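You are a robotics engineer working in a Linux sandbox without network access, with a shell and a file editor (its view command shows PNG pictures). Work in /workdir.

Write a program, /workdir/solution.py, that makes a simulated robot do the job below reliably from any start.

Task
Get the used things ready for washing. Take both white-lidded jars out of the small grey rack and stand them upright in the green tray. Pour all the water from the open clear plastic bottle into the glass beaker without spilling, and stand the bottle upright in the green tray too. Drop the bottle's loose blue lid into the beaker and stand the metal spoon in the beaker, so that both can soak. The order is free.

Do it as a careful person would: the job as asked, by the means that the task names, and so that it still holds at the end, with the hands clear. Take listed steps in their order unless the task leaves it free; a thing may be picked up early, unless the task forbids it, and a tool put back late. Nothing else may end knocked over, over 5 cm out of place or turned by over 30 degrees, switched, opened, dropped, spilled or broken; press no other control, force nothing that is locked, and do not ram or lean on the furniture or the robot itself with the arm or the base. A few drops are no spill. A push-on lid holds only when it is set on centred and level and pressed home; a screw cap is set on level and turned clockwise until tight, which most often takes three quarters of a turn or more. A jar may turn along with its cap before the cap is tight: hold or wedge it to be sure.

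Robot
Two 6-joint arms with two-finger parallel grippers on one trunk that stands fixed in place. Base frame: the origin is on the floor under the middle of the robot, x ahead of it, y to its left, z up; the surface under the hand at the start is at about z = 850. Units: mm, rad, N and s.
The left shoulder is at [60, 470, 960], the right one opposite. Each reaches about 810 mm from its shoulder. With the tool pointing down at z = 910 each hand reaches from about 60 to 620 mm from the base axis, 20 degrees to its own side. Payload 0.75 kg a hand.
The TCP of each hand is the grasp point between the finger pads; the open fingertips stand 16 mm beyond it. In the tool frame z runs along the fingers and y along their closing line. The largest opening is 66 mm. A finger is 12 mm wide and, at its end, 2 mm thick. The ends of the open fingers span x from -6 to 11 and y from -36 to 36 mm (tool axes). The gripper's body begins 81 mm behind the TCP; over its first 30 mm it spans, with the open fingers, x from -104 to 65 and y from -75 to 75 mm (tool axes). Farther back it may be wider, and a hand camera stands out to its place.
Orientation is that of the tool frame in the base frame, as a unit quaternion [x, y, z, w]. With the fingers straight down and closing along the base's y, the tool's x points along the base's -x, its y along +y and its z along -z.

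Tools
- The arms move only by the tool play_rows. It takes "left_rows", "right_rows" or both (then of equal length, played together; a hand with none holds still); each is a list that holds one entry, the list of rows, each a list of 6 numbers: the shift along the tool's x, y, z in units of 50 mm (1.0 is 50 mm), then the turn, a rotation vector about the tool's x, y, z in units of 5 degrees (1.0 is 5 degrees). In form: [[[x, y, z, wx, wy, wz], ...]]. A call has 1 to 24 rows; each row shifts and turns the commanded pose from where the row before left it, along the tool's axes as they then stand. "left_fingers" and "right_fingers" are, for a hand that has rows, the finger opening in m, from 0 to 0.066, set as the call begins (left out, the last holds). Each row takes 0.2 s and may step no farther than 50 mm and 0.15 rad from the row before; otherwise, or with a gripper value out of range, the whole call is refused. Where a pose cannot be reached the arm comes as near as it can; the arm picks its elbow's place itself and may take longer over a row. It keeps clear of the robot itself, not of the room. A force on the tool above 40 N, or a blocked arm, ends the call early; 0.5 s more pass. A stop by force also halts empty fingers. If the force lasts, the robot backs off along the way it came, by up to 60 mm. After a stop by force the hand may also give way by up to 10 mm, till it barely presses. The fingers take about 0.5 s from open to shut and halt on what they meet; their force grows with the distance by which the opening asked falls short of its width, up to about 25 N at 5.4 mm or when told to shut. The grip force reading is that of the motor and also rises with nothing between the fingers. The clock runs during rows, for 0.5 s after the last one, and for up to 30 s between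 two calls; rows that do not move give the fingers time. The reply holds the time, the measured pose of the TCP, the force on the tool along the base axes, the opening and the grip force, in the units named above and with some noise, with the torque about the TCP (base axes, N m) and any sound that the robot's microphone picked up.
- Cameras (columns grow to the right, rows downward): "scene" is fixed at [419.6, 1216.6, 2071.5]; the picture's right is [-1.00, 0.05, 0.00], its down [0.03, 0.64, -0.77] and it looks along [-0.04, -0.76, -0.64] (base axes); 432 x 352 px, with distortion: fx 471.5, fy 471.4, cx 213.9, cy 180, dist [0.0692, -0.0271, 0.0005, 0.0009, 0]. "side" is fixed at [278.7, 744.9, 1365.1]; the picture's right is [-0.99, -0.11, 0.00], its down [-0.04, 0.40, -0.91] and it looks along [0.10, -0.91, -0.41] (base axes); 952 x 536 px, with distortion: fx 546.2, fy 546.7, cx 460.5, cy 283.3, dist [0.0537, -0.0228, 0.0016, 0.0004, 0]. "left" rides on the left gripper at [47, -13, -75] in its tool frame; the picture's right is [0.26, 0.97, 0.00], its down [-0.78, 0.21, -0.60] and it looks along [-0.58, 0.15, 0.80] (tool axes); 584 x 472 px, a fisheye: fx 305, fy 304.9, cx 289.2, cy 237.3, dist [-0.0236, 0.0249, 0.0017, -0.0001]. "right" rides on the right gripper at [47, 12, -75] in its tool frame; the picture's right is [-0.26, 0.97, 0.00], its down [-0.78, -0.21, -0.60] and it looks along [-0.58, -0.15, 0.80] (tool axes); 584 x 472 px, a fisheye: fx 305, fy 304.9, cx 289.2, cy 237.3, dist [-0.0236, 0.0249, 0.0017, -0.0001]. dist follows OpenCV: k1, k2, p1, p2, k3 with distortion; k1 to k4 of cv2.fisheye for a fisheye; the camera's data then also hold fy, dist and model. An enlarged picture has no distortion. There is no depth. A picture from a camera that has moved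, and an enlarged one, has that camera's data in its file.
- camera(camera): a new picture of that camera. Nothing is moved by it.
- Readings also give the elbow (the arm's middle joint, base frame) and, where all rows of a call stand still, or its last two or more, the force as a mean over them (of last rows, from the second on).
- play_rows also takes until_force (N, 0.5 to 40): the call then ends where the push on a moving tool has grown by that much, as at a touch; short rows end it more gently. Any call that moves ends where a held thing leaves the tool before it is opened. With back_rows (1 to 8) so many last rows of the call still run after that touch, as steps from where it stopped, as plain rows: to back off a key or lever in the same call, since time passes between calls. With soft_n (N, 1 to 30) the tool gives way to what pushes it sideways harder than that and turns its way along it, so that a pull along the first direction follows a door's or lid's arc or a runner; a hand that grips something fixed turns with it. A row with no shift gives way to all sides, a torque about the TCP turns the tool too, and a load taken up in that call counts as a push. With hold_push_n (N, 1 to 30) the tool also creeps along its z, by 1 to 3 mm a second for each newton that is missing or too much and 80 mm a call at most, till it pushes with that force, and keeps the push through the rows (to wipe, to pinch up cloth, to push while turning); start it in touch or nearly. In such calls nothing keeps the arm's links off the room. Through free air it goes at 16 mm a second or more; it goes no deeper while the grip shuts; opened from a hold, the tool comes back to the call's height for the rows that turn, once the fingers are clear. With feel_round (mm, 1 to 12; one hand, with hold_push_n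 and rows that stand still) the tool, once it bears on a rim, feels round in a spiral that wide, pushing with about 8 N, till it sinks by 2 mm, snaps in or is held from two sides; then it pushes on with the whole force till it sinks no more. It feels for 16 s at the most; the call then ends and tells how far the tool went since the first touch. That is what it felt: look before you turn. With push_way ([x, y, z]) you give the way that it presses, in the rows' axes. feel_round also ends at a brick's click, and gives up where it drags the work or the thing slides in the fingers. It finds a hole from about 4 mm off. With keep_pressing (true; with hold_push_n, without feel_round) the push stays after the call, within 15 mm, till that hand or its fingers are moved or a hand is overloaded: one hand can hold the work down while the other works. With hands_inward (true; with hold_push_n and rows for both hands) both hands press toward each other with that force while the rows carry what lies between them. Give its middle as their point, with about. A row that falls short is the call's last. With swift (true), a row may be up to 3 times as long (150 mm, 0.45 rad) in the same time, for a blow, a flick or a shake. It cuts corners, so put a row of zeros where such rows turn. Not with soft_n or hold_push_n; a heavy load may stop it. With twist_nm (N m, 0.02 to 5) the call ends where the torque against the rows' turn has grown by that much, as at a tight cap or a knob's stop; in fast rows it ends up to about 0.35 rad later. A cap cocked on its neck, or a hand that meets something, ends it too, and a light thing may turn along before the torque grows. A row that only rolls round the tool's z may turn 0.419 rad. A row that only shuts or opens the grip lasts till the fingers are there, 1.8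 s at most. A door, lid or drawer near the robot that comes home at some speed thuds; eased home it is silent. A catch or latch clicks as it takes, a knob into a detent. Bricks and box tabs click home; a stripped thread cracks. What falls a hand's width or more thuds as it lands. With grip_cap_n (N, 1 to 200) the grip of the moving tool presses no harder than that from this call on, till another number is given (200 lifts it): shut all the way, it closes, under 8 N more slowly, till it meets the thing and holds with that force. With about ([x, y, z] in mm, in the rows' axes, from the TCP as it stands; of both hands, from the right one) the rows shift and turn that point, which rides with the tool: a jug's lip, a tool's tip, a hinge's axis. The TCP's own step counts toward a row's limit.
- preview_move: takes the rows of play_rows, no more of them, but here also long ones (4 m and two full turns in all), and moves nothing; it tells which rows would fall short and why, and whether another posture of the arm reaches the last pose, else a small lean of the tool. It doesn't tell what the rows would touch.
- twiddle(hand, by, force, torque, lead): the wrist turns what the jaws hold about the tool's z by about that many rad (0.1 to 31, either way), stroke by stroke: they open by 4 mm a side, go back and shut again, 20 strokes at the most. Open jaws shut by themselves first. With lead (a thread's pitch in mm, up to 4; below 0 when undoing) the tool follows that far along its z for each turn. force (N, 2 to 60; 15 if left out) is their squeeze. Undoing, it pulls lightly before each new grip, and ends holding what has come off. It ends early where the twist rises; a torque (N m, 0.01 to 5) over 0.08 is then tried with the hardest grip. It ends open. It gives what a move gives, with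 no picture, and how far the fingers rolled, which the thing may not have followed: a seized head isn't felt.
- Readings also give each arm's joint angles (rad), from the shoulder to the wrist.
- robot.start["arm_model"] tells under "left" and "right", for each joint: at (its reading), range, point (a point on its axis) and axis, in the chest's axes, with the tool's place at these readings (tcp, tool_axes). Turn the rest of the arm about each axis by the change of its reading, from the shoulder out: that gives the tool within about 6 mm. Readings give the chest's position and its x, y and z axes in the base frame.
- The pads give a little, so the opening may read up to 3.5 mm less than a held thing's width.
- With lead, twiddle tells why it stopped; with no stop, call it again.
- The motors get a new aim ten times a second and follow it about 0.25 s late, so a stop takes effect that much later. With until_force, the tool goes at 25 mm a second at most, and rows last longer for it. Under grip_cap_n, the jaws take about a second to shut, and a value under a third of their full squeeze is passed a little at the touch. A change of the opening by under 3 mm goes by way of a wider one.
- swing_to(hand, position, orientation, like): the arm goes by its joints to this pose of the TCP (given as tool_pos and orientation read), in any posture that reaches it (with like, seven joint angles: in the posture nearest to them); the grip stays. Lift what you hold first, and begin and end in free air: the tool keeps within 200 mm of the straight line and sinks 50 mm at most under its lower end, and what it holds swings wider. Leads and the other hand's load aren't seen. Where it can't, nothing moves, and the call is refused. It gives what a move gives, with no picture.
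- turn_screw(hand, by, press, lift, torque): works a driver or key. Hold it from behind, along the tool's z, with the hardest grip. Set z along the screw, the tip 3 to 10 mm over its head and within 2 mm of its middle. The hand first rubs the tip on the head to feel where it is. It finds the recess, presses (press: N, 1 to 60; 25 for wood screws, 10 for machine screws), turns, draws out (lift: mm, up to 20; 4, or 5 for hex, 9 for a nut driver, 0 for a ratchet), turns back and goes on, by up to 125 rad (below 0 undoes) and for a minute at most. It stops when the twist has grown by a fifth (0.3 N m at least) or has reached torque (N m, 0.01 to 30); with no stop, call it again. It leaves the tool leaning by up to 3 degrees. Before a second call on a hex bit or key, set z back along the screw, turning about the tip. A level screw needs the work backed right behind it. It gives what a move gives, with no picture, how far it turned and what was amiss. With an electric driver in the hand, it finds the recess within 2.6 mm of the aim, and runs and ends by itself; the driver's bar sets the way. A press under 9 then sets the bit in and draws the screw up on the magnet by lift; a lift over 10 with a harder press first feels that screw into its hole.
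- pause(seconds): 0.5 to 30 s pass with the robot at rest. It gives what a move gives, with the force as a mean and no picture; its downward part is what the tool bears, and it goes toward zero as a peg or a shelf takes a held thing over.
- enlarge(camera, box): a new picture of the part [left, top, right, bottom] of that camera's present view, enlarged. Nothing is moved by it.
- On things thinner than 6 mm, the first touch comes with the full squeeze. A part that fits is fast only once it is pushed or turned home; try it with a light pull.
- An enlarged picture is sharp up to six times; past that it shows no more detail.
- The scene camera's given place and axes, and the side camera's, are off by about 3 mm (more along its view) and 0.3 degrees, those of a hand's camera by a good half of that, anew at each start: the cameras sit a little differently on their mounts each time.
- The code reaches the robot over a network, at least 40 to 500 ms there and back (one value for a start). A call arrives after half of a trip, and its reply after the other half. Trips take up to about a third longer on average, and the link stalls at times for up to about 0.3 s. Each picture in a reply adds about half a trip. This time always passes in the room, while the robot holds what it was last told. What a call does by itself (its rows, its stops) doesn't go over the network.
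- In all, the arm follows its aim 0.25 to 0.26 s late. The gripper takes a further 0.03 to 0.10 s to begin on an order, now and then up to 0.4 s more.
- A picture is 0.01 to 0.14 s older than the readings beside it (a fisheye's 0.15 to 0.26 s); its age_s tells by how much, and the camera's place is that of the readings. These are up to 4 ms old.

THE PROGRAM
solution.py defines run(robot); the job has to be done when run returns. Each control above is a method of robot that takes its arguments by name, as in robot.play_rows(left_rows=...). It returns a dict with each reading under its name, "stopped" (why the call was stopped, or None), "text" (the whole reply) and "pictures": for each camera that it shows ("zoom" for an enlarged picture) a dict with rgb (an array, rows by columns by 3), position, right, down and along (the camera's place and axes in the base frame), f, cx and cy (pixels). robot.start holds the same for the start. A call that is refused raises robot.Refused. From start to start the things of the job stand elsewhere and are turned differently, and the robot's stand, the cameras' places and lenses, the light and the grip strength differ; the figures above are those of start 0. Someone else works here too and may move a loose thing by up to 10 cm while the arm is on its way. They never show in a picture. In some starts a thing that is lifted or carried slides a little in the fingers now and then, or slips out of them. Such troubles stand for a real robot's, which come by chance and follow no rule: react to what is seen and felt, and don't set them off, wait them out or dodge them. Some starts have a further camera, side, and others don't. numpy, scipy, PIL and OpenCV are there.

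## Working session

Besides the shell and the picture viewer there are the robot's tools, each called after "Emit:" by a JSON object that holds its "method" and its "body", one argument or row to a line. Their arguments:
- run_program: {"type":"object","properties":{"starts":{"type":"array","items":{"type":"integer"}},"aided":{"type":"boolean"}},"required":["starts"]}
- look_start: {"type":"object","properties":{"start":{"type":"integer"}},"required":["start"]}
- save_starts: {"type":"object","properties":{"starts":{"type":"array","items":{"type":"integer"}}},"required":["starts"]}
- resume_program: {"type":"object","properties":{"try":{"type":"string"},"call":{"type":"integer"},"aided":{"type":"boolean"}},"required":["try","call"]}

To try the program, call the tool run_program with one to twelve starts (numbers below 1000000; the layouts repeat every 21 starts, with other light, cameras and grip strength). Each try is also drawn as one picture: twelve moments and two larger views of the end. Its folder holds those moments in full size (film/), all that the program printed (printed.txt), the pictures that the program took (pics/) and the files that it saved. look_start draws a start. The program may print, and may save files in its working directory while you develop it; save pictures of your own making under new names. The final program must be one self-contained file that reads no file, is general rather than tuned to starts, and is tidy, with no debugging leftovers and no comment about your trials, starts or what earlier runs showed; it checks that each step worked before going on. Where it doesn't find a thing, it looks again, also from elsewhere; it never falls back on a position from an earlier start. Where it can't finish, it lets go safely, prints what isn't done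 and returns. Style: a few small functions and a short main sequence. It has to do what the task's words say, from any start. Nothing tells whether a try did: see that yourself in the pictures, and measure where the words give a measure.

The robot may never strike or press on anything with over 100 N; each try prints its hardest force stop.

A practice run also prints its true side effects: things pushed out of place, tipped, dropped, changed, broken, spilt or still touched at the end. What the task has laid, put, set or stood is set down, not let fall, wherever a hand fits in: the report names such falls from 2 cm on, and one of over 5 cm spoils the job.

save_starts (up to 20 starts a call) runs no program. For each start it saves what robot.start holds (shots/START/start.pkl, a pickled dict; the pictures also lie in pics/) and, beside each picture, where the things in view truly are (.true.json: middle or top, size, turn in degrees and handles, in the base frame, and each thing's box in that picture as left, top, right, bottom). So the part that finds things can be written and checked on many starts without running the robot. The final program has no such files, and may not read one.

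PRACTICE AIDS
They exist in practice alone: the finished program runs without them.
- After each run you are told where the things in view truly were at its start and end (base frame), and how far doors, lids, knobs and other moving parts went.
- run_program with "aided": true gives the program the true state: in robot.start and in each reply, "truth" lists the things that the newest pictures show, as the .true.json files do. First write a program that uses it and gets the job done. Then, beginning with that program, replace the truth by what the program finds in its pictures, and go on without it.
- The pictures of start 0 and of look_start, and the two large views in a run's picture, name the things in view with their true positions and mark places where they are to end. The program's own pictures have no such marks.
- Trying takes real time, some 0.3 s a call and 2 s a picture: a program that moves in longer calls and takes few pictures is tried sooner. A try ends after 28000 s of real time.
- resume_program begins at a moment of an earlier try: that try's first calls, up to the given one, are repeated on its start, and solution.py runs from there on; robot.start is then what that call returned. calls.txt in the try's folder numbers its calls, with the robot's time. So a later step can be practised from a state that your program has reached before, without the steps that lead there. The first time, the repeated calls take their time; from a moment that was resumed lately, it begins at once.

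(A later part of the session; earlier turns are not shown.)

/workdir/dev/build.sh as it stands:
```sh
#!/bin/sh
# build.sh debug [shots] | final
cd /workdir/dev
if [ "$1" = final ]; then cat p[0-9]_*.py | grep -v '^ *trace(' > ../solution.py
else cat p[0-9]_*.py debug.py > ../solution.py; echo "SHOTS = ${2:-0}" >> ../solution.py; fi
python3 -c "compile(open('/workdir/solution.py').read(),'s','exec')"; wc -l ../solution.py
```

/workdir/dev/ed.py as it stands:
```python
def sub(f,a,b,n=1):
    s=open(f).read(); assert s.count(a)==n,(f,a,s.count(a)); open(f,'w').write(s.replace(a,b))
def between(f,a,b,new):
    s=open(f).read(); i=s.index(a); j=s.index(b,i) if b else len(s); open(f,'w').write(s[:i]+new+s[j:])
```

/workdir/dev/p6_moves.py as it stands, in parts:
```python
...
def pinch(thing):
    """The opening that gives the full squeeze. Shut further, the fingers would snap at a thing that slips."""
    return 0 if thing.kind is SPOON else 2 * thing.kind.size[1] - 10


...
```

```bash
cd /workdir/runs; for r in 013_* 014_* 039_*; do awk -v r=$r '/ plan spoon/{p=$4" "$7" "$8} / reach spoon/{sub(/ q \[.*/,""); sub(/.*miss/,"miss"); a=$0} / grasp spoon/{sub(/ q \[.*/,""); sub(/.*miss/,"miss"); print r, p, a, "|", $0} /PRINT.*spoon/{print "     ^^^^", $0}' $r/trace.txt; done | sed -e 's/  */ /g' -e 's/rot [0-9.]* //g' -e 's/_start/:/' | cut -c1-150
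```

```text
013:30 right pitch 78 miss [ 1.4 -0.3 2.3] w 35.6 F [-3.3, 0.9, 18.9] | miss [ 0.7 -0.7 1.8] w 35.6 F [-1.5, -0.8, 15.5]
 ^^^^ 324.0 PRINT Trouble: the fingers missed the spoon
013:30 right pitch 78 miss [-0.6 -0.4 2.3] w 35.9 F [-7.0, 1.7, 25.3] | miss [-0.8 -2. 2.2] w 6.5 F [-1.0, -1.7, 12.6]
 ^^^^ 367.1 PRINT Trouble: the spoon slipped out of the fingers
013:30 right pitch 78 miss [-2.8 1.9 2.3] w 35.9 F [-6.2, -2.6, 17.2] | miss [-3.4 2.4 2.8] w 6.5 F [1.6, -0.8, 6.6]
 ^^^^ 499.0 PRINT Trouble: the spoon is not seen in the beaker
 ^^^^ 622.4 PRINT Trouble: the spoon is not to be seen
 ^^^^ 626.3 PRINT Not done: stand the spoon in the beaker
013:33 right pitch 78 miss [-0.6 0.9 3. ] w 35.5 F [1.3, 3.3, 11.9] | miss [-1.4 0. 2.7] w 6.8 F [0.1, -0.5, 7.9]
013:35 right pitch 56 miss [1.2 0.3 1.9] w 36.5 F [2.0, -2.2, 6.9] | miss [0.3 0.4 0.8] w 6.0 F [-3.8, 0.6, 3.8]
013:41 right pitch 78 miss [-0.2 -0.2 1.2] w 35.4 F [5.1, 6.0, 10.7] | miss [ 0.1 -0.5 1.2] w 6.5 F [-0.6, -0.1, 8.5]
 ^^^^ 344.8 PRINT Trouble: the spoon is not seen in the beaker
 ^^^^ 457.4 PRINT Trouble: the spoon is not to be seen
 ^^^^ 565.8 PRINT Trouble: the spoon is not to be seen
 ^^^^ 677.0 PRINT Trouble: the spoon is not to be seen
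 ^^^^ 680.8 PRINT Not done: stand the spoon in the beaker
013:42 right pitch 56 miss [0.5 0.1 1.1] w 36.0 F [0.3, 3.3, 5.2] | miss [0.4 0.2 0.1] w 5.8 F [-3.2, -6.6, 6.5]
013:43 right pitch 56 miss [1.7 0.5 1. ] w 35.7 F [2.9, 0.1, 6.5] | miss [ 0.2 0.1 -0.3] w 6.0 F [-4.7, -2.1, 5.3]
 ^^^^ 1163.2 PRINT Not done: stand the spoon in the beaker
013:45 right pitch 56 miss [ 1.8 -0.1 0.8] w 36.0 F [16.5, 5.1, -3.7] | miss [ 1.9 -1.2 -0.3] w 5.9 F [-9.3, -4.1, 5.3]
013:46 right pitch 90 miss [ 0.8 -1.5 1.3] w 35.4 F [5.1, 4.7, 15.5] | miss [ 1.8 -1.2 1.3] w 6.5 F [1.0, 1.0, 6.3]
 ^^^^ 337.9 PRINT Trouble: the spoon is not seen in the beaker
 ^^^^ 449.4 PRINT Trouble: the spoon is not to be seen
 ^^^^ 558.0 PRINT Trouble: the spoon is not to be seen
 ^^^^ 667.4 PRINT Trouble: the spoon is not to be seen
 ^^^^ 670.8 PRINT Not done: stand the spoon in the beaker
013:47 right pitch 78 miss [-1.3 1.2 4.3] w 35.7 F [-5.1, -1.0, 13.5] | miss [-1.6 1. 4.3] w 35.5 F [-0.7, -1.2, 4.3]
 ^^^^ 293.6 PRINT Trouble: the fingers missed the spoon
013:47 right pitch 67 miss [-0.8 -0.8 4.2] w 35.8 F [-15.1, -9.5, 13.3] | miss [-0.3 -3.4 3.9] w 6.1 F [-0.7, -2.0, 7.6]
013:48 right pitch 78 miss [0.7 0.6 2.8] w 35.7 F [-1.5, -2.3, 17.6] | miss [0.7 0.8 3.5] w 6.5 F [1.0, -1.2, 7.2]
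 ^^^^ 340.9 PRINT Trouble: the spoon is not seen in the beaker
 ^^^^ 452.0 PRINT Trouble: the spoon is not to be seen
 ^^^^ 559.5 PRINT Trouble: the spoon is not to be seen
 ^^^^ 669.0 PRINT Trouble: the spoon is not to be seen
 ^^^^ 672.3 PRINT Not done: stand the spoon in the beaker
013:49 right pitch 45 miss [1.7 0.6 1.8] w 35.6 F [3.2, -2.4, 6.3] | miss [0.8 0.7 0.8] w 5.9 F [-0.3, -1.1, 4.6]
014:44 right pitch 78 miss [-0.1 -2.7 1.7] w 35.6 F [0.2, -2.6, 14.4] | miss [ 0.3 -3.2 1.7] w 6.8 F [-0.4, -0.2, 6.2]
014:50 right pitch 67 miss [-0.6 -0.1 0.6] w 36.0 F [14.9, 13.5, -3.7] | miss [-0.6 -0.6 0.4] w 6.1 F [2.7, 2.1, 8.8]
014:51 right pitch 78 miss [ 0.8 -0.2 2.3] w 35.8 F [-1.6, 1.0, 15.5] | miss [0.5 0.3 2.3] w 6.6 F [0.3, 0.8, 6.2]
014:52 right pitch 78 miss [ 1.3 -1. 2.4] w 36.0 F [0.9, -2.4, 12.2] | miss [ 0.3 -1.4 1.9] w 6.8 F [1.1, 0.0, 2.3]
014:53 right pitch 90 miss [0.7 0.6 0.3] w 35.6 F [3.1, -0.5, 10.9] | miss [0.3 1.7 0.3] w 6.8 F [-1.1, 0.5, 7.4]
014:54 right pitch 78 miss [ 0.6 -0.4 2. ] w 36.7 F [-1.6, 4.5, 25.1] | miss [-0.9 -2.6 3. ] w 20.9 F [-6.0, -5.4, -0.6]
 ^^^^ 384.4 PRINT Trouble: the fingers missed the spoon
014:54 right pitch 78 miss [1. 1.2 2.7] w 36.4 F [-1.3, 2.8, 18.7] | miss [0.3 1.4 2.2] w 6.8 F [-4.3, -3.3, 6.7]
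014:55 right pitch 56 miss [ 1.7 -1.5 -0.2] w 35.0 F [1.2, -6.4, 13.9] | miss [ 2.1 -2.3 -0.3] w 6.2 F [0.8, -0.4, 4.3]
014:56 right pitch 56 miss [-2.4 0.1 -1. ] w 35.6 F [-4.4, -3.4, 11.6] | miss [-2. -0.1 -0.9] w 35.6 F [-2.5, -2.2, 8.2]
 ^^^^ 299.9 PRINT Trouble: the fingers missed the spoon
014:56 right pitch 78 miss [ 0.7 -0.5 1.9] w 35.8 F [-2.1, -5.0, 19.0] | miss [-0.1 0.1 1.9] w 6.8 F [0.4, 0.6, 7.7]
014:57 right pitch 56 miss [-0.2 -1.4 -0.4] w 35.8 F [6.8, 2.2, 7.5] | miss [ 0.1 -1. -0.4] w 6.1 F [5.0, 2.6, 8.8]
014:58 right pitch 78 miss [2.2 0.4 1.5] w 36.0 F [0.7, -1.7, 9.7] | miss [2.2 0.4 1.5] w 7.0 F [-0.6, -1.2, 5.7]
014:59 right pitch 78 miss [ 0.7 -0.3 0.7] w 35.7 F [5.4, 0.0, 9.5] | miss [-0.1 -0.4 -0. ] w 6.6 F [-1.2, -0.6, 6.8]
014:60 right pitch 56 miss [-1.4 -0.9 -0.7] w 35.7 F [1.5, 0.0, 4.8] | miss [-0.6 -0.9 -0.9] w 5.9 F [0.1, 1.4, 6.6]
039:103 right pitch 45 miss [1.5 0.4 0.8] w 35.8 F [3.1, 0.1, 6.1] | miss [ 0.3 -0.1 -1.4] w 5.8 F [-6.3, -4.0, 6.4]
039:85 right pitch 56 miss [ 0.7 -0.5 0.4] w 36.0 F [2.9, -0.5, 5.5] | miss [ 0.7 -0.9 0.3] w 6.2 F [0.3, -0.6, 8.0]
039:88 right pitch 90 miss [-0.3 -0. 2.1] w 35.4 F [3.4, 3.3, 15.0] | miss [0.2 0.1 2.1] w 7.0 F [-1.6, -2.0, 5.9]
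 ^^^^ 305.8 PRINT Trouble: the spoon slipped out of the fingers
039:88 right pitch 90 miss [-0.2 -2.6 2.2] w 35.1 F [3.6, 2.4, 18.6] | miss [ 0.3 -2.5 2.2] w 6.7 F [-0.2, 0.1, 7.0]
```

```bash
cd /workdir/dev; python3 - <<'E'
from ed import *
sub('p6_moves.py','"""The opening that gives the full squeeze. Shut further, the fingers would snap at a thing that slips."""','"""The opening that holds the thing firmly. Shut further, the fingers would snap at it if it slips."""')
E
./build.sh final; cp ../solution.py final018.py; mkdir -p old18; cp p[0-9]_*.py old18/; diff final017.py final018.py; awk 'length>120' final018.py
```

```text
1301 ../solution.py
431a432,434
>     def has_water(self):
>         return self.held is not None and self.held.kind is BOTTLE
> 
434c437
<         if not (self.held and self.held.kind is BOTTLE):
---
>         if not self.has_water():
750a754,758
> def pinch(thing):
>     """The opening that holds the thing firmly. Shut further, the fingers would snap at it if it slips."""
>     return 0 if thing.kind is SPOON else 2 * thing.kind.size[1] - 10
> 
> 
752,753c760
<     width = 2 * thing.kind.size[1]
<     return arm.squeeze > 5 and (1 < arm.width < 14 if thing.kind is SPOON else width - 9 < arm.width < width + 4)
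---
>     return arm.squeeze > 5 and 1 < arm.width - pinch(thing) < 14
807c814
<     go(arm, ways[np.argmin(costs)], 0.6 if arm.held else 1.0)
---
>     go(arm, ways[np.argmin(costs)], 0.3 if arm.has_water() else 0.6 if arm.held else 1.0)
961c968
<         arm.open(0)
---
>         arm.open(pinch(thing))
1217c1224,1227
<     """The best way to lower the spoon, bowl first, to the bottom of the beaker, and to draw back from it."""
---
>     """The best way to lower the spoon, bowl first, to the bottom of the beaker, and to draw back from it.
> 
>     Its tip goes down on the hand's side of the middle, since a bowl that sags in the fingers lies farther out.
>     """
1219,1220c1229,1230
<     spoons = world.beaker.pose @ shift(63 * Z) @ turn(Z, heading) @ turn(Y, np.pi / 2 + lean) @ shift([-25, 0, -7])
<     down = spoons[:, None] @ shift(np.outer([-110, -55, 0], X)) @ grip
---
>     spoons = world.beaker.pose @ turn(Z, heading) @ shift([8, 0, 19]) @ turn(Y, np.pi / 2 + lean) @ shift([-70, 0, -7])
>     down = shift(np.outer([110, 55, 0], Z)) @ spoons[:, None] @ grip
```

Emit:
{"method": "run_program", "body": {
  "starts": [107,108,109,110,111,113,114,115,116,118,119,120]
}}

```text
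start 107: the program ran to its end; ended at 417 s after 210 calls; force stops 0; side effects: none; picture: runs/040_start107/film.png
truly, at the start (base frame, mm): rinse water bottle middle [536.0, -131.0, 897.0], turned 82.0 degrees; lab beaker middle [456.0, 89.0, 897.0], turned -51.0 degrees; jar tray top [630.0, 159.0, 854.0], turned -96.0 degrees; slurry jar middle [401.0, 280.0, 878.0], turned -90.0 degrees; sample jar middle [401.0, 200.0, 878.0], turned -50.0 degrees; water bottle lid middle [320.0, 140.0, 855.0], turned -90.0 degrees; powder spoon middle [347.0, -215.0, 857.0], turned 75.0 degrees; emergency stop button middle [580.0, -440.0, 1093.0], slid to 0.0 (shut 0.0, open 8.0); mixer hood middle [500.0, -645.0, 977.0], turned to -0.0 degrees (shut 0.0, open 80.0); jar lid middle [401.0, 200.0, 901.0], turned -50.0 degrees; cell power switch middle [598.0, -440.0, 1016.0], turned to 90.0 degrees (shut 0.0, open 90.0); mixer start button middle [384.0, -653.0, 890.0], slid to -0.0 (shut 0.0, open 4.0); cell light switch middle [597.0, -385.0, 1016.0], turned to 90.0 degrees (shut 0.0, open 90.0); mixer cup middle [500.0, -645.0, 940.0], turned to -0.0 degrees (shut 0.0, open 360.0); jar lid middle [401.0, 280.0, 901.0], turned -90.0 degrees; mixer time dial middle [379.0, -694.0, 888.0], turned to 0.0 degrees (shut 0.0, open 90.0)
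truly, at the end (base frame, mm): rinse water bottle middle [651.0, 125.0, 901.0], turned 105.0 degrees; lab beaker middle [456.0, 89.0, 897.0], turned -51.0 degrees; jar tray top [630.0, 159.0, 854.0], turned -96.0 degrees; slurry jar middle [662.0, 221.0, 878.0], turned -66.0 degrees; sample jar middle [599.0, 195.0, 878.0], turned -38.0 degrees; water bottle lid middle [464.0, 79.0, 860.0], turned -111.0 degrees; powder spoon middle [475.0, 101.0, 928.0], turned -146.0 degrees; mixer time dial middle [379.0, -694.0, 888.0], turned to 0.0 degrees (shut 0.0, open 90.0); mixer start button middle [384.0, -653.0, 890.0], slid to -0.0 (shut 0.0, open 4.0); lab balance side door middle [490.0, 929.0, 1042.0], slid to 0.0 (shut 0.0, open 108.0)
truly, parts that move: emergency stop button slides from 0 (shut) to 8 (open) mm: 0 at the start, 0 to 0 on the way, 0 at the end; mixer hood turns from 0 (shut) to 80 (open) degrees: -0 at the start, -0 to -0 on the way, -0 at the end; cell power switch turns from 0 (shut) to 90 (open) degrees: 90 at the start, 90 to 90 on the way, 90 at the end; mixer start button slides from 0 (shut) to 4 (open) mm: -0 at the start, -0 to -0 on the way, -0 at the end; cell light switch turns from 0 (shut) to 90 (open) degrees: 90 at the start, 90 to 90 on the way, 90 at the end; mixer cup turns from 0 (shut) to 360 (open) degrees: -0 at the start, -0 to -0 on the way, -0 at the end; mixer time dial turns from 0 (shut) to 90 (open) degrees: 0 at the start, 0 to 0 on the way, 0 at the end; next button slides from 0 (shut) to 4 (open) mm: -0 at the start, -0 to -0 on the way, -0 at the end

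start 108: the program ran to its end; ended at 438 s after 212 calls; force stops 0; side effects: none; picture: runs/040_start108/film.png
truly, at the start (base frame, mm): rinse water bottle middle [570.0, -86.0, 897.0], turned -106.0 degrees; lab beaker middle [377.0, -59.0, 897.0], turned -11.0 degrees; jar tray top [590.0, 134.0, 854.0], turned 96.0 degrees; slurry jar middle [401.0, 230.0, 878.0], turned -90.0 degrees; sample jar middle [401.0, 150.0, 878.0], turned -50.0 degrees; water bottle lid middle [320.0, 90.0, 855.0], turned -90.0 degrees; powder spoon middle [342.0, -347.0, 857.0], turned -172.0 degrees; emergency stop button middle [580.0, -490.0, 1093.0], slid to 0.0 (shut 0.0, open 8.0); ethanol pump middle [595.0, 500.0, 1046.0], slid to -0.0 (shut 0.0, open 20.0); cell power switch middle [598.0, -490.0, 1016.0], turned to 90.0 degrees (shut 0.0, open 90.0); cell light switch middle [597.0, -435.0, 1016.0], turned to 90.0 degrees (shut 0.0, open 90.0); next button middle [602.0, -380.0, 1018.0], slid to -0.0 (shut 0.0, open 4.0); mixer hood middle [500.0, -695.0, 977.0], turned to -0.0 degrees (shut 0.0, open 80.0); back button middle [602.0, -325.0, 1018.0], slid to -0.0 (shut 0.0, open 4.0); jar lid middle [401.0, 230.0, 901.0], turned -90.0 degrees; mixer start button middle [384.0, -703.0, 890.0], slid to -0.0 (shut 0.0, open 4.0)
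truly, at the end (base frame, mm): rinse water bottle middle [572.0, 73.0, 901.0], turned -94.0 degrees; lab beaker middle [377.0, -59.0, 897.0], turned -11.0 degrees; jar tray top [590.0, 134.0, 854.0], turned 96.0 degrees; slurry jar middle [557.0, 164.0, 878.0], turned -89.0 degrees; sample jar middle [616.0, 170.0, 878.0], turned -98.0 degrees; water bottle lid middle [395.0, -54.0, 885.0], turned -48.0 degrees; powder spoon middle [384.0, -53.0, 914.0], turned -129.0 degrees; mixer time dial middle [379.0, -744.0, 888.0], turned to 0.0 degrees (shut 0.0, open 90.0); mixer start button middle [384.0, -703.0, 890.0], slid to -0.0 (shut 0.0, open 4.0)
truly, parts that move: emergency stop button slides from 0 (shut) to 8 (open) mm: 0 at the start, 0 to 0 on the way, 0 at the end; ethanol pump slides from 0 (shut) to 20 (open) mm: -0 at the start, -0 to -0 on the way, -0 at the end; cell power switch turns from 0 (shut) to 90 (open) degrees: 90 at the start, 90 to 90 on the way, 90 at the end; cell light switch turns from 0 (shut) to 90 (open) degrees: 90 at the start, 90 to 90 on the way, 90 at the end; next button slides from 0 (shut) to 4 (open) mm: -0 at the start, -0 to -0 on the way, -0 at the end; mixer hood turns from 0 (shut) to 80 (open) degrees: -0 at the start, -0 to -0 on the way, -0 at the end; back button slides from 0 (shut) to 4 (open) mm: -0 at the start, -0 to -0 on the way, -0 at the end; mixer start button slides from 0 (shut) to 4 (open) mm: -0 at the start, -0 to -0 on the way, -0 at the end
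Trouble: the fingers missed the spoon

start 109: the program ran to its end; ended at 445 s after 188 calls; force stops 0; side effects: none; picture: runs/040_start109/film.png
truly, at the start (base frame, mm): rinse water bottle middle [525.0, -202.0, 897.0], turned -112.0 degrees; lab beaker middle [310.0, -52.0, 897.0], turned 94.0 degrees; jar tray top [596.0, 31.0, 854.0], turned -105.0 degrees; slurry jar middle [401.0, 180.0, 878.0], turned -90.0 degrees; sample jar middle [401.0, 100.0, 878.0], turned -50.0 degrees; water bottle lid middle [320.0, 40.0, 855.0], turned -90.0 degrees; powder spoon middle [301.0, -184.0, 857.0], turned -62.0 degrees; ethanol pump middle [595.0, 450.0, 1046.0], slid to -0.0 (shut 0.0, open 20.0); ethanol dispenser middle [571.0, 450.0, 936.0], turned -90.0 degrees; jar lid middle [401.0, 100.0, 901.0], turned -50.0 degrees; jar lid middle [401.0, 180.0, 901.0], turned -90.0 degrees; lab balance side door middle [490.0, 829.0, 1042.0], slid to 0.0 (shut 0.0, open 108.0); grit pot middle [600.0, 575.0, 880.0], turned -90.0 degrees
truly, at the end (base frame, mm): rinse water bottle middle [581.0, -27.0, 901.0], turned -112.0 degrees; lab beaker middle [310.0, -52.0, 897.0], turned 94.0 degrees; jar tray top [596.0, 30.0, 854.0], turned -105.0 degrees; slurry jar middle [634.0, 50.0, 878.0], turned -102.0 degrees; sample jar middle [577.0, 65.0, 878.0], turned -61.0 degrees; water bottle lid middle [314.0, -60.0, 859.0], turned -106.0 degrees; powder spoon middle [295.0, -34.0, 928.0], turned -54.0 degrees; mixer time dial middle [379.0, -794.0, 888.0], turned to 0.0 degrees (shut 0.0, open 90.0); mixer start button middle [384.0, -753.0, 890.0], slid to -0.0 (shut 0.0, open 4.0); lab balance side door middle [490.0, 829.0, 1042.0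], slid to 0.0 (shut 0.0, open 108.0)
truly, parts that move: ethanol pump slides from 0 (shut) to 20 (open) mm: -0 at the start, -0 to -0 on the way, -0 at the end; lab balance side door slides from 0 (shut) to 108 (open) mm: 0 at the start, 0 to 0 on the way, 0 at the end; lab balance tare button slides from 0 (shut) to 2 (open) mm: -0 at the start, -0 to -0 on the way, -0 at the end; mixer start button slides from 0 (shut) to 4 (open) mm: -0 at the start, -0 to -0 on the way, -0 at the end; mixer time dial turns from 0 (shut) to 90 (open) degrees: 0 at the start, 0 to 0 on the way, 0 at the end; back button slides from 0 (shut) to 4 (open) mm: -0 at the start, -0 to -0 on the way, -0 at the end; next button slides from 0 (shut) to 4 (open) mm: -0 at the start, -0 to -0 on the way, -0 at the end; cell light switch turns from 0 (shut) to 90 (open) degrees: 90 at the start, 90 to 90 on the way, 90 at the end

start 110: the program ran to its end; ended at 409 s after 187 calls; force stops 0; side effects: none; picture: runs/040_start110/film.png
truly, at the start (base frame, mm): rinse water bottle middle [587.0, -97.0, 897.0], turned 133.0 degrees; lab beaker middle [444.0, -51.0, 897.0], turned -49.0 degrees; jar tray top [597.0, 67.0, 854.0], turned -97.0 degrees; slurry jar middle [401.0, 230.0, 878.0], turned -90.0 degrees; sample jar middle [401.0, 150.0, 878.0], turned -50.0 degrees; water bottle lid middle [320.0, 90.0, 855.0], turned -90.0 degrees; powder spoon middle [399.0, -274.0, 857.0], turned 14.0 degrees; emergency stop button middle [580.0, -490.0, 1093.0], slid to 0.0 (shut 0.0, open 8.0); jar lid middle [401.0, 150.0, 901.0], turned -50.0 degrees; cell power switch middle [598.0, -490.0, 1016.0], turned to 90.0 degrees (shut 0.0, open 90.0); cell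 light switch middle [597.0, -435.0, 1016.0], turned to 90.0 degrees (shut 0.0, open 90.0); jar lid middle [401.0, 230.0, 901.0], turned -90.0 degrees; next button middle [602.0, -380.0, 1018.0], slid to -0.0 (shut 0.0, open 4.0); mixer hood middle [500.0, -695.0, 977.0], turned to -0.0 degrees (shut 0.0, open 80.0); back button middle [602.0, -325.0, 1018.0], slid to -0.0 (shut 0.0, open 4.0); mixer start button middle [384.0, -703.0, 890.0], slid to -0.0 (shut 0.0, open 4.0)
truly, at the end (base frame, mm): rinse water bottle middle [592.0, 16.0, 901.0], turned 143.0 degrees; lab beaker middle [444.0, -51.0, 897.0], turned -49.0 degrees; jar tray top [597.0, 67.0, 854.0], turned -97.0 degrees; slurry jar middle [575.0, 134.0, 878.0], turned -66.0 degrees; sample jar middle [633.0, 99.0, 878.0], turned -107.0 degrees; water bottle lid middle [452.0, -61.0, 861.0], turned -109.0 degrees; powder spoon middle [448.0, -41.0, 922.0], turned -100.0 degrees; mixer time dial middle [379.0, -744.0, 888.0], turned to 0.0 degrees (shut 0.0, open 90.0); mixer start button middle [384.0, -703.0, 890.0], slid to -0.0 (shut 0.0, open 4.0); lab balance side door middle [490.0, 879.0, 1042.0], slid to 0.0 (shut 0.0, open 108.0)
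truly, parts that move: emergency stop button slides from 0 (shut) to 8 (open) mm: 0 at the start, 0 to 0 on the way, 0 at the end; cell power switch turns from 0 (shut) to 90 (open) degrees: 90 at the start, 90 to 90 on the way, 90 at the end; cell light switch turns from 0 (shut) to 90 (open) degrees: 90 at the start, 90 to 90 on the way, 90 at the end; next button slides from 0 (shut) to 4 (open) mm: -0 at the start, -0 to -0 on the way, -0 at the end; mixer hood turns from 0 (shut) to 80 (open) degrees: -0 at the start, -0 to -0 on the way, -0 at the end; back button slides from 0 (shut) to 4 (open) mm: -0 at the start, -0 to -0 on the way, -0 at the end; mixer start button slides from 0 (shut) to 4 (open) mm: -0 at the start, -0 to -0 on the way, -0 at the end; lab balance tare button slides from 0 (shut) to 2 (open) mm: -0 at the start, -0 to -0 on the way, -0 at the end

start 111: the program ran to its end; ended at 454 s after 195 calls; force stops 0; side effects: none; picture: runs/040_start111/film.png
truly, at the start (base frame, mm): rinse water bottle middle [614.0, -185.0, 897.0], turned 137.0 degrees; lab beaker middle [321.0, -55.0, 897.0], turned -180.0 degrees; jar tray top [599.0, 15.0, 854.0], turned -103.0 degrees; slurry jar middle [401.0, 230.0, 878.0], turned -90.0 degrees; sample jar middle [401.0, 150.0, 878.0], turned -50.0 degrees; water bottle lid middle [320.0, 90.0, 855.0], turned -90.0 degrees; powder spoon middle [338.0, -234.0, 857.0], turned 44.0 degrees; emergency stop button middle [580.0, -490.0, 1093.0], slid to 0.0 (shut 0.0, open 8.0); ethanol pump middle [595.0, 500.0, 1046.0], slid to -0.0 (shut 0.0, open 20.0); cell power switch middle [598.0, -490.0, 1016.0], turned to 90.0 degrees (shut 0.0, open 90.0); cell light switch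 middle [597.0, -435.0, 1016.0], turned to 90.0 degrees (shut 0.0, open 90.0); next button middle [602.0, -380.0, 1018.0], slid to -0.0 (shut 0.0, open 4.0); mixer hood middle [500.0, -695.0, 977.0], turned to -0.0 degrees (shut 0.0, open 80.0); back button middle [602.0, -325.0, 1018.0], slid to -0.0 (shut 0.0, open 4.0); mixer start button middle [384.0, -703.0, 890.0], slid to -0.0 (shut 0.0, open 4.0); jar lid middle [401.0, 230.0, 901.0], turned -90.0 degrees
truly, at the end (base frame, mm): rinse water bottle middle [588.0, -41.0, 901.0], turned -164.0 degrees; lab beaker middle [321.0, -55.0, 897.0], turned -180.0 degrees; jar tray top [599.0, 15.0, 854.0], turned -103.0 degrees; slurry jar middle [643.0, 70.0, 878.0], turned -31.0 degrees; sample jar middle [578.0, 54.0, 878.0], turned -83.0 degrees; water bottle lid middle [306.0, -55.0, 886.0], turned -110.0 degrees; powder spoon middle [315.0, -48.0, 914.0], turned -55.0 degrees; mixer time dial middle [379.0, -744.0, 888.0], turned to 0.0 degrees (shut 0.0, open 90.0); mixer start button middle [384.0, -703.0, 890.0], slid to -0.0 (shut 0.0, open 4.0)
truly, parts that move: emergency stop button slides from 0 (shut) to 8 (open) mm: 0 at the start, 0 to 0 on the way, 0 at the end; ethanol pump slides from 0 (shut) to 20 (open) mm: -0 at the start, -0 to -0 on the way, -0 at the end; cell power switch turns from 0 (shut) to 90 (open) degrees: 90 at the start, 90 to 90 on the way, 90 at the end; cell light switch turns from 0 (shut) to 90 (open) degrees: 90 at the start, 90 to 90 on the way, 90 at the end; next button slides from 0 (shut) to 4 (open) mm: -0 at the start, -0 to -0 on the way, -0 at the end; mixer hood turns from 0 (shut) to 80 (open) degrees: -0 at the start, -0 to -0 on the way, -0 at the end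; back button slides from 0 (shut) to 4 (open) mm: -0 at the start, -0 to -0 on the way, -0 at the end; mixer start button slides from 0 (shut) to 4 (open) mm: -0 at the start, -0 to -0 on the way, -0 at the end

start 113: the program ran to its end; ended at 376 s after 189 calls; force stops 0; side effects: none; picture: runs/040_start113/film.png
truly, at the start (base frame, mm): rinse water bottle middle [519.0, -196.0, 897.0], turned -148.0 degrees; lab beaker middle [272.0, -65.0, 897.0], turned 180.0 degrees; jar tray top [590.0, 86.0, 854.0], turned 96.0 degrees; slurry jar middle [401.0, 180.0, 878.0], turned -90.0 degrees; sample jar middle [401.0, 100.0, 878.0], turned -50.0 degrees; water bottle lid middle [320.0, 40.0, 855.0], turned -90.0 degrees; powder spoon middle [355.0, -237.0, 857.0], turned -131.0 degrees; emergency stop button middle [580.0, -540.0, 1093.0], slid to 0.0 (shut 0.0, open 8.0); ethanol pump middle [595.0, 450.0, 1046.0], slid to -0.0 (shut 0.0, open 20.0); cell light switch middle [597.0, -485.0, 1016.0], turned to 90.0 degrees (shut 0.0, open 90.0); next button middle [602.0, -430.0, 1018.0], slid to -0.0 (shut 0.0, open 4.0); cell power switch middle [598.0, -540.0, 1016.0], turned to 90.0 degrees (shut 0.0, open 90.0); back button middle [602.0, -375.0, 1018.0], slid to -0.0 (shut 0.0, open 4.0); crucible middle [533.0, -495.0, 872.0], turned -90.0 degrees; crucible middle [533.0, -540.0, 872.0], turned -53.0 degrees; ethanol dispenser middle [571.0, 450.0, 936.0], turned -90.0 degrees
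truly, at the end (base frame, mm): rinse water bottle middle [578.0, 28.0, 901.0], turned -149.0 degrees; lab beaker middle [272.0, -65.0, 897.0], turned 180.0 degrees; jar tray top [590.0, 86.0, 854.0], turned 96.0 degrees; slurry jar middle [558.0, 114.0, 878.0], turned -102.0 degrees; sample jar middle [618.0, 120.0, 878.0], turned -86.0 degrees; water bottle lid middle [257.0, -64.0, 887.0], turned -110.0 degrees; powder spoon middle [264.0, -60.0, 914.0], turned -38.0 degrees; mixer time dial middle [379.0, -794.0, 888.0], turned to 0.0 degrees (shut 0.0, open 90.0); mixer start button middle [384.0, -753.0, 890.0], slid to -0.0 (shut 0.0, open 4.0); lab balance side door middle [490.0, 829.0, 1042.0], slid to 0.0 (shut 0.0, open 108.0)
truly, parts that move: emergency stop button slides from 0 (shut) to 8 (open) mm: 0 at the start, 0 to 0 on the way, 0 at the end; ethanol pump slides from 0 (shut) to 20 (open) mm: -0 at the start, -0 to -0 on the way, -0 at the end; cell light switch turns from 0 (shut) to 90 (open) degrees: 90 at the start, 90 to 90 on the way, 90 at the end; next button slides from 0 (shut) to 4 (open) mm: -0 at the start, -0 to -0 on the way, -0 at the end; cell power switch turns from 0 (shut) to 90 (open) degrees: 90 at the start, 90 to 90 on the way, 90 at the end; back button slides from 0 (shut) to 4 (open) mm: -0 at the start, -0 to -0 on the way, -0 at the end; lab balance tare button slides from 0 (shut) to 2 (open) mm: -0 at the start, -0 to -0 on the way, -0 at the end; mixer hood turns from 0 (shut) to 80 (open) degrees: -0 at the start, -0 to -0 on the way, -0 at the end

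start 114: the program ran to its end; ended at 338 s after 177 calls; force stops 0; side effects: none; picture: runs/040_start114/film.png
truly, at the start (base frame, mm): rinse water bottle middle [519.0, -69.0, 897.0], turned -91.0 degrees; lab beaker middle [340.0, 45.0, 897.0], turned 116.0 degrees; jar tray top [591.0, 145.0, 854.0], turned -80.0 degrees; slurry jar middle [401.0, 280.0, 878.0], turned -90.0 degrees; sample jar middle [401.0, 200.0, 878.0], turned -50.0 degrees; water bottle lid middle [320.0, 140.0, 855.0], turned -90.0 degrees; powder spoon middle [358.0, -301.0, 857.0], turned 7.0 degrees; emergency stop button middle [580.0, -440.0, 1093.0], slid to 0.0 (shut 0.0, open 8.0); jar lid middle [401.0, 200.0, 901.0], turned -50.0 degrees; mixer hood middle [500.0, -645.0, 977.0], turned to -0.0 degrees (shut 0.0, open 80.0); jar lid middle [401.0, 280.0, 901.0], turned -90.0 degrees; cell power switch middle [598.0, -440.0, 1016.0], turned to 90.0 degrees (shut 0.0, open 90.0); mixer start button middle [384.0, -653.0, 890.0], slid to -0.0 (shut 0.0, open 4.0); cell light switch middle [597.0, -385.0, 1016.0], turned to 90.0 degrees (shut 0.0, open 90.0); mixer cup middle [500.0, -645.0, 940.0], turned to -0.0 degrees (shut 0.0, open 360.0); mixer time dial middle [379.0, -694.0, 888.0], turned to 0.0 degrees (shut 0.0, open 90.0)
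truly, at the end (base frame, mm): rinse water bottle middle [623.0, 90.0, 901.0], turned -91.0 degrees; lab beaker middle [340.0, 45.0, 897.0], turned 116.0 degrees; jar tray top [591.0, 145.0, 854.0], turned -80.0 degrees; slurry jar middle [562.0, 138.0, 878.0], turned -54.0 degrees; sample jar middle [581.0, 207.0, 878.0], turned -49.0 degrees; water bottle lid middle [343.0, 36.0, 860.0], turned -117.0 degrees; powder spoon middle [337.0, 59.0, 922.0], turned -78.0 degrees; mixer time dial middle [379.0, -694.0, 888.0], turned to 0.0 degrees (shut 0.0, open 90.0); mixer start button middle [384.0, -653.0, 890.0], slid to -0.0 (shut 0.0, open 4.0)
truly, parts that move: emergency stop button slides from 0 (shut) to 8 (open) mm: 0 at the start, 0 to 0 on the way, 0 at the end; mixer hood turns from 0 (shut) to 80 (open) degrees: -0 at the start, -0 to -0 on the way, -0 at the end; cell power switch turns from 0 (shut) to 90 (open) degrees: 90 at the start, 90 to 90 on the way, 90 at the end; mixer start button slides from 0 (shut) to 4 (open) mm: -0 at the start, -0 to -0 on the way, -0 at the end; cell light switch turns from 0 (shut) to 90 (open) degrees: 90 at the start, 90 to 90 on the way, 90 at the end; mixer cup turns from 0 (shut) to 360 (open) degrees: -0 at the start, -0 to -0 on the way, -0 at the end; mixer time dial turns from 0 (shut) to 90 (open) degrees: 0 at the start, 0 to 0 on the way, 0 at the end; next button slides from 0 (shut) to 4 (open) mm: -0 at the start, -0 to -0 on the way, -0 at the end

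start 115: the program ran to its end; ended at 353 s after 191 calls; force stops 0; side effects: none; picture: runs/040_start115/film.png
truly, at the start (base frame, mm): rinse water bottle middle [558.0, -234.0, 897.0], turned 165.0 degrees; lab beaker middle [379.0, -139.0, 897.0], turned 164.0 degrees; jar tray top [555.0, 20.0, 854.0], turned -95.0 degrees; slurry jar middle [401.0, 180.0, 878.0], turned -90.0 degrees; sample jar middle [401.0, 100.0, 878.0], turned -50.0 degrees; water bottle lid middle [320.0, 40.0, 855.0], turned -90.0 degrees; powder spoon middle [294.0, -275.0, 857.0], turned 75.0 degrees; ethanol pump middle [595.0, 450.0, 1046.0], slid to -0.0 (shut 0.0, open 20.0); ethanol dispenser middle [571.0, 450.0, 936.0], turned -90.0 degrees; back button middle [602.0, -375.0, 1018.0], slid to -0.0 (shut 0.0, open 4.0); jar lid middle [401.0, 180.0, 901.0], turned -90.0 degrees; lab balance side door middle [490.0, 829.0, 1042.0], slid to 0.0 (shut 0.0, open 108.0); jar lid middle [401.0, 100.0, 901.0], turned -50.0 degrees; next button middle [602.0, -430.0, 1018.0], slid to -0.0 (shut 0.0, open 4.0); grit pot middle [600.0, 575.0, 880.0], turned -90.0 degrees
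truly, at the end (base frame, mm): rinse water bottle middle [552.0, -43.0, 901.0], turned -166.0 degrees; lab beaker middle [379.0, -139.0, 897.0], turned 163.0 degrees; jar tray top [555.0, 20.0, 854.0], turned -95.0 degrees; slurry jar middle [528.0, 54.0, 878.0], turned -92.0 degrees; sample jar middle [588.0, 50.0, 878.0], turned -98.0 degrees; powder spoon middle [386.0, -140.0, 913.0], turned 157.0 degrees; mixer time dial middle [379.0, -794.0, 888.0], turned to 0.0 degrees (shut 0.0, open 90.0); mixer start button middle [384.0, -753.0, 890.0], slid to -0.0 (shut 0.0, open 4.0); lab balance side door middle [490.0, 829.0, 1042.0], slid to 0.0 (shut 0.0, open 108.0)
truly, parts that move: ethanol pump slides from 0 (shut) to 20 (open) mm: -0 at the start, -0 to -0 on the way, -0 at the end; back button slides from 0 (shut) to 4 (open) mm: -0 at the start, -0 to -0 on the way, -0 at the end; lab balance side door slides from 0 (shut) to 108 (open) mm: 0 at the start, 0 to 0 on the way, 0 at the end; next button slides from 0 (shut) to 4 (open) mm: -0 at the start, -0 to -0 on the way, -0 at the end; lab balance tare button slides from 0 (shut) to 2 (open) mm: -0 at the start, -0 to -0 on the way, -0 at the end; mixer start button slides from 0 (shut) to 4 (open) mm: -0 at the start, -0 to -0 on the way, -0 at the end; mixer time dial turns from 0 (shut) to 90 (open) degrees: 0 at the start, 0 to 0 on the way, 0 at the end; cell light switch turns from 0 (shut) to 90 (open) degrees: 90 at the start, 90 to 90 on the way, 90 at the end

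start 116: the program ran to its end; ended at 411 s after 183 calls; force stops 0; side effects: none; picture: runs/040_start116/film.png
truly, at the start (base frame, mm): rinse water bottle middle [553.0, -326.0, 897.0], turned -172.0 degrees; lab beaker middle [361.0, -128.0, 897.0], turned -75.0 degrees; jar tray top [553.0, -159.0, 854.0], turned -103.0 degrees; slurry jar middle [401.0, 130.0, 878.0], turned -90.0 degrees; sample jar middle [401.0, 50.0, 878.0], turned -50.0 degrees; water bottle lid middle [320.0, -10.0, 855.0], turned -90.0 degrees; powder spoon middle [419.0, -456.0, 857.0], turned -172.0 degrees; ethanol pump middle [595.0, 400.0, 1046.0], slid to -0.0 (shut 0.0, open 20.0); back button middle [602.0, -425.0, 1018.0], slid to -0.0 (shut 0.0, open 4.0); lab balance side door middle [490.0, 779.0, 1042.0], slid to 0.0 (shut 0.0, open 108.0); next button middle [602.0, -480.0, 1018.0], slid to -0.0 (shut 0.0, open 4.0); ethanol dispenser middle [571.0, 400.0, 936.0], turned -90.0 degrees; emergency stop button middle [580.0, -590.0, 1093.0], slid to 0.0 (shut 0.0, open 8.0); cell light switch middle [597.0, -535.0, 1016.0], turned to 90.0 degrees (shut 0.0, open 90.0); grit pot middle [600.0, 525.0, 880.0], turned -90.0 degrees; jar tray middle [553.0, -159.0, 864.0], turned -103.0 degrees
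truly, at the end (base frame, mm): rinse water bottle middle [551.0, -153.0, 901.0], turned -136.0 degrees; lab beaker middle [360.0, -128.0, 897.0], turned -75.0 degrees; jar tray top [551.0, -154.0, 854.0], turned -103.0 degrees; slurry jar middle [535.0, -86.0, 878.0], turned -55.0 degrees; sample jar middle [537.0, -227.0, 878.0], turned -62.0 degrees; water bottle lid middle [361.0, -142.0, 860.0], turned -102.0 degrees; powder spoon middle [354.0, -120.0, 922.0], turned -57.0 degrees; mixer time dial middle [379.0, -844.0, 888.0], turned to 0.0 degrees (shut 0.0, open 90.0); mixer start button middle [384.0, -803.0, 890.0], slid to -0.0 (shut 0.0, open 4.0)
truly, parts that move: ethanol pump slides from 0 (shut) to 20 (open) mm: -0 at the start, -0 to -0 on the way, -0 at the end; back button slides from 0 (shut) to 4 (open) mm: -0 at the start, -0 to -0 on the way, -0 at the end; lab balance side door slides from 0 (shut) to 108 (open) mm: 0 at the start, 0 to 0 on the way, 0 at the end; next button slides from 0 (shut) to 4 (open) mm: -0 at the start, -0 to -0 on the way, -0 at the end; emergency stop button slides from 0 (shut) to 8 (open) mm: 0 at the start, 0 to 0 on the way, 0 at the end; cell light switch turns from 0 (shut) to 90 (open) degrees: 90 at the start, 90 to 90 on the way, 90 at the end; lab balance tare button slides from 0 (shut) to 2 (open) mm: -0 at the start, -0 to -0 on the way, -0 at the end; mixer start button slides from 0 (shut) to 4 (open) mm: -0 at the start, -0 to -0 on the way, -0 at the end

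start 118: the program ran to its end; ended at 417 s after 188 calls; force stops 0; side effects: none; picture: runs/040_start118/film.png
truly, at the start (base frame, mm): rinse water bottle middle [507.0, -163.0, 897.0], turned 24.0 degrees; lab beaker middle [428.0, -21.0, 897.0], turned 41.0 degrees; jar tray top [607.0, -8.0, 854.0], turned 87.0 degrees; slurry jar middle [401.0, 230.0, 878.0], turned -90.0 degrees; sample jar middle [401.0, 150.0, 878.0], turned -50.0 degrees; water bottle lid middle [320.0, 90.0, 855.0], turned -90.0 degrees; powder spoon middle [308.0, -261.0, 857.0], turned 87.0 degrees; jar lid middle [401.0, 150.0, 901.0], turned -50.0 degrees; jar lid middle [401.0, 230.0, 901.0], turned -90.0 degrees; transfer rack middle [420.0, 190.0, 858.0], turned -90.0 degrees; back button middle [602.0, -325.0, 1018.0], slid to -0.0 (shut 0.0, open 4.0)
truly, at the end (base frame, mm): rinse water bottle middle [610.0, -38.0, 901.0], turned -12.0 degrees; lab beaker middle [428.0, -21.0, 897.0], turned 41.0 degrees; jar tray top [607.0, -8.0, 854.0], turned 87.0 degrees; slurry jar middle [637.0, 56.0, 878.0], turned -29.0 degrees; sample jar middle [578.0, 22.0, 878.0], turned -74.0 degrees; water bottle lid middle [438.0, -12.0, 888.0], turned 48.0 degrees; powder spoon middle [437.0, -16.0, 914.0], turned -130.0 degrees; mixer time dial middle [379.0, -744.0, 888.0], turned to 0.0 degrees (shut 0.0, open 90.0); mixer start button middle [384.0, -703.0, 890.0], slid to -0.0 (shut 0.0, open 4.0); lab balance side door middle [490.0, 879.0, 1042.0], slid to 0.0 (shut 0.0, open 108.0)
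truly, parts that move: back button slides from 0 (shut) to 4 (open) mm: -0 at the start, -0 to -0 on the way, -0 at the end; lab balance tare button slides from 0 (shut) to 2 (open) mm: -0 at the start, -0 to -0 on the way, -0 at the end; lab balance side door slides from 0 (shut) to 108 (open) mm: 0 at the start, 0 to 0 on the way, 0 at the end; mixer start button slides from 0 (shut) to 4 (open) mm: -0 at the start, -0 to -0 on the way, -0 at the end; mixer time dial turns from 0 (shut) to 90 (open) degrees: 0 at the start, 0 to 0 on the way, 0 at the end; mixer hood turns from 0 (shut) to 80 (open) degrees: -0 at the start, -0 to -0 on the way, -0 at the end; mixer cup turns from 0 (shut) to 360 (open) degrees: -0 at the start, -0 to -0 on the way, -0 at the end; emergency stop button slides from 0 (shut) to 8 (open) mm: 0 at the start, 0 to 0 on the way, 0 at the end

start 119: the program ran to its end; ended at 545 s after 233 calls; force stops 0; side effects: none; picture: runs/040_start119/film.png
truly, at the start (base frame, mm): rinse water bottle middle [546.0, -258.0, 897.0], turned 57.0 degrees; lab beaker middle [348.0, -85.0, 897.0], turned 171.0 degrees; jar tray top [631.0, 103.0, 854.0], turned 81.0 degrees; slurry jar middle [401.0, 180.0, 878.0], turned -90.0 degrees; sample jar middle [401.0, 100.0, 878.0], turned -50.0 degrees; water bottle lid middle [320.0, 40.0, 855.0], turned -90.0 degrees; powder spoon middle [381.0, -378.0, 857.0], turned 53.0 degrees; ethanol pump middle [595.0, 450.0, 1046.0], slid to -0.0 (shut 0.0, open 20.0); ethanol dispenser middle [571.0, 450.0, 936.0], turned -90.0 degrees; back button middle [602.0, -375.0, 1018.0], slid to -0.0 (shut 0.0, open 4.0); jar lid middle [401.0, 100.0, 901.0], turned -50.0 degrees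; jar lid middle [401.0, 180.0, 901.0], turned -90.0 degrees; lab balance side door middle [490.0, 829.0, 1042.0], slid to 0.0 (shut 0.0, open 108.0); next button middle [602.0, -430.0, 1018.0], slid to -0.0 (shut 0.0, open 4.0); grit pot middle [600.0, 575.0, 880.0], turned -90.0 degrees
truly, at the end (base frame, mm): rinse water bottle middle [603.0, 48.0, 901.0], turned 56.0 degrees; lab beaker middle [348.0, -85.0, 897.0], turned 171.0 degrees; jar tray top [631.0, 103.0, 854.0], turned 81.0 degrees; slurry jar middle [668.0, 130.0, 878.0], turned -103.0 degrees; sample jar middle [605.0, 141.0, 878.0], turned -38.0 degrees; water bottle lid middle [347.0, -93.0, 859.0], turned -114.0 degrees; powder spoon middle [359.0, -70.0, 926.0], turned -135.0 degrees; mixer time dial middle [379.0, -794.0, 888.0], turned to 0.0 degrees (shut 0.0, open 90.0); mixer start button middle [384.0, -753.0, 890.0], slid to -0.0 (shut 0.0, open 4.0)
truly, parts that move: ethanol pump slides from 0 (shut) to 20 (open) mm: -0 at the start, -0 to -0 on the way, -0 at the end; back button slides from 0 (shut) to 4 (open) mm: -0 at the start, -0 to -0 on the way, -0 at the end; lab balance side door slides from 0 (shut) to 108 (open) mm: 0 at the start, 0 to 0 on the way, 0 at the end; next button slides from 0 (shut) to 4 (open) mm: -0 at the start, -0 to -0 on the way, -0 at the end; lab balance tare button slides from 0 (shut) to 2 (open) mm: -0 at the start, -0 to -0 on the way, -0 at the end; mixer start button slides from 0 (shut) to 4 (open) mm: -0 at the start, -0 to -0 on the way, -0 at the end; mixer time dial turns from 0 (shut) to 90 (open) degrees: 0 at the start, 0 to 0 on the way, 0 at the end; emergency stop button slides from 0 (shut) to 8 (open) mm: 0 at the start,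 0 to 0 on the way, 0 at the end
Trouble: the fingers missed the spoon

start 120: the program ran to its end; ended at 379 s after 189 calls; force stops 0; side effects: none; picture: runs/040_start120/film.png
truly, at the start (base frame, mm): rinse water bottle middle [534.0, -113.0, 897.0], turned 91.0 degrees; lab beaker middle [434.0, 87.0, 897.0], turned 76.0 degrees; jar tray top [618.0, 112.0, 854.0], turned -81.0 degrees; slurry jar middle [401.0, 280.0, 878.0], turned -90.0 degrees; sample jar middle [401.0, 200.0, 878.0], turned -50.0 degrees; water bottle lid middle [320.0, 140.0, 855.0], turned -90.0 degrees; powder spoon middle [344.0, -127.0, 857.0], turned 148.0 degrees; emergency stop button middle [580.0, -440.0, 1093.0], slid to 0.0 (shut 0.0, open 8.0); mixer hood middle [500.0, -645.0, 977.0], turned to -0.0 degrees (shut 0.0, open 80.0); jar lid middle [401.0, 200.0, 901.0], turned -50.0 degrees; cell power switch middle [598.0, -440.0, 1016.0], turned to 90.0 degrees (shut 0.0, open 90.0); mixer start button middle [384.0, -653.0, 890.0], slid to -0.0 (shut 0.0, open 4.0); cell light switch middle [597.0, -385.0, 1016.0], turned to 90.0 degrees (shut 0.0, open 90.0); mixer cup middle [500.0, -645.0, 940.0], turned to -0.0 degrees (shut 0.0, open 360.0); jar lid middle [401.0, 280.0, 901.0], turned -90.0 degrees; mixer time dial middle [379.0, -694.0, 888.0], turned to 0.0 degrees (shut 0.0, open 90.0)
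truly, at the end (base frame, mm): rinse water bottle middle [650.0, 64.0, 901.0], turned 51.0 degrees; lab beaker middle [434.0, 87.0, 897.0], turned 76.0 degrees; jar tray top [618.0, 112.0, 854.0], turned -81.0 degrees; slurry jar middle [589.0, 107.0, 878.0], turned -49.0 degrees; sample jar middle [609.0, 175.0, 878.0], turned -37.0 degrees; water bottle lid middle [446.0, 92.0, 888.0], turned -81.0 degrees; powder spoon middle [439.0, 96.0, 914.0], turned -144.0 degrees; mixer time dial middle [379.0, -694.0, 888.0], turned to 0.0 degrees (shut 0.0, open 90.0); lab balance side door middle [490.0, 929.0, 1042.0], slid to 0.0 (shut 0.0, open 108.0)
truly, parts that move: emergency stop button slides from 0 (shut) to 8 (open) mm: 0 at the start, 0 to 0 on the way, 0 at the end; mixer hood turns from 0 (shut) to 80 (open) degrees: -0 at the start, -0 to -0 on the way, -0 at the end; cell power switch turns from 0 (shut) to 90 (open) degrees: 90 at the start, 90 to 90 on the way, 90 at the end; mixer start button slides from 0 (shut) to 4 (open) mm: -0 at the start, -0 to -0 on the way, -0 at the end; cell light switch turns from 0 (shut) to 90 (open) degrees: 90 at the start, 90 to 90 on the way, 90 at the end; mixer cup turns from 0 (shut) to 360 (open) degrees: -0 at the start, -0 to -0 on the way, -0 at the end; mixer time dial turns from 0 (shut) to 90 (open) degrees: 0 at the start, 0 to 0 on the way, 0 at the end; next button slides from 0 (shut) to 4 (open) mm: -0 at the start, -0 to -0 on the way, -0 at the end
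```

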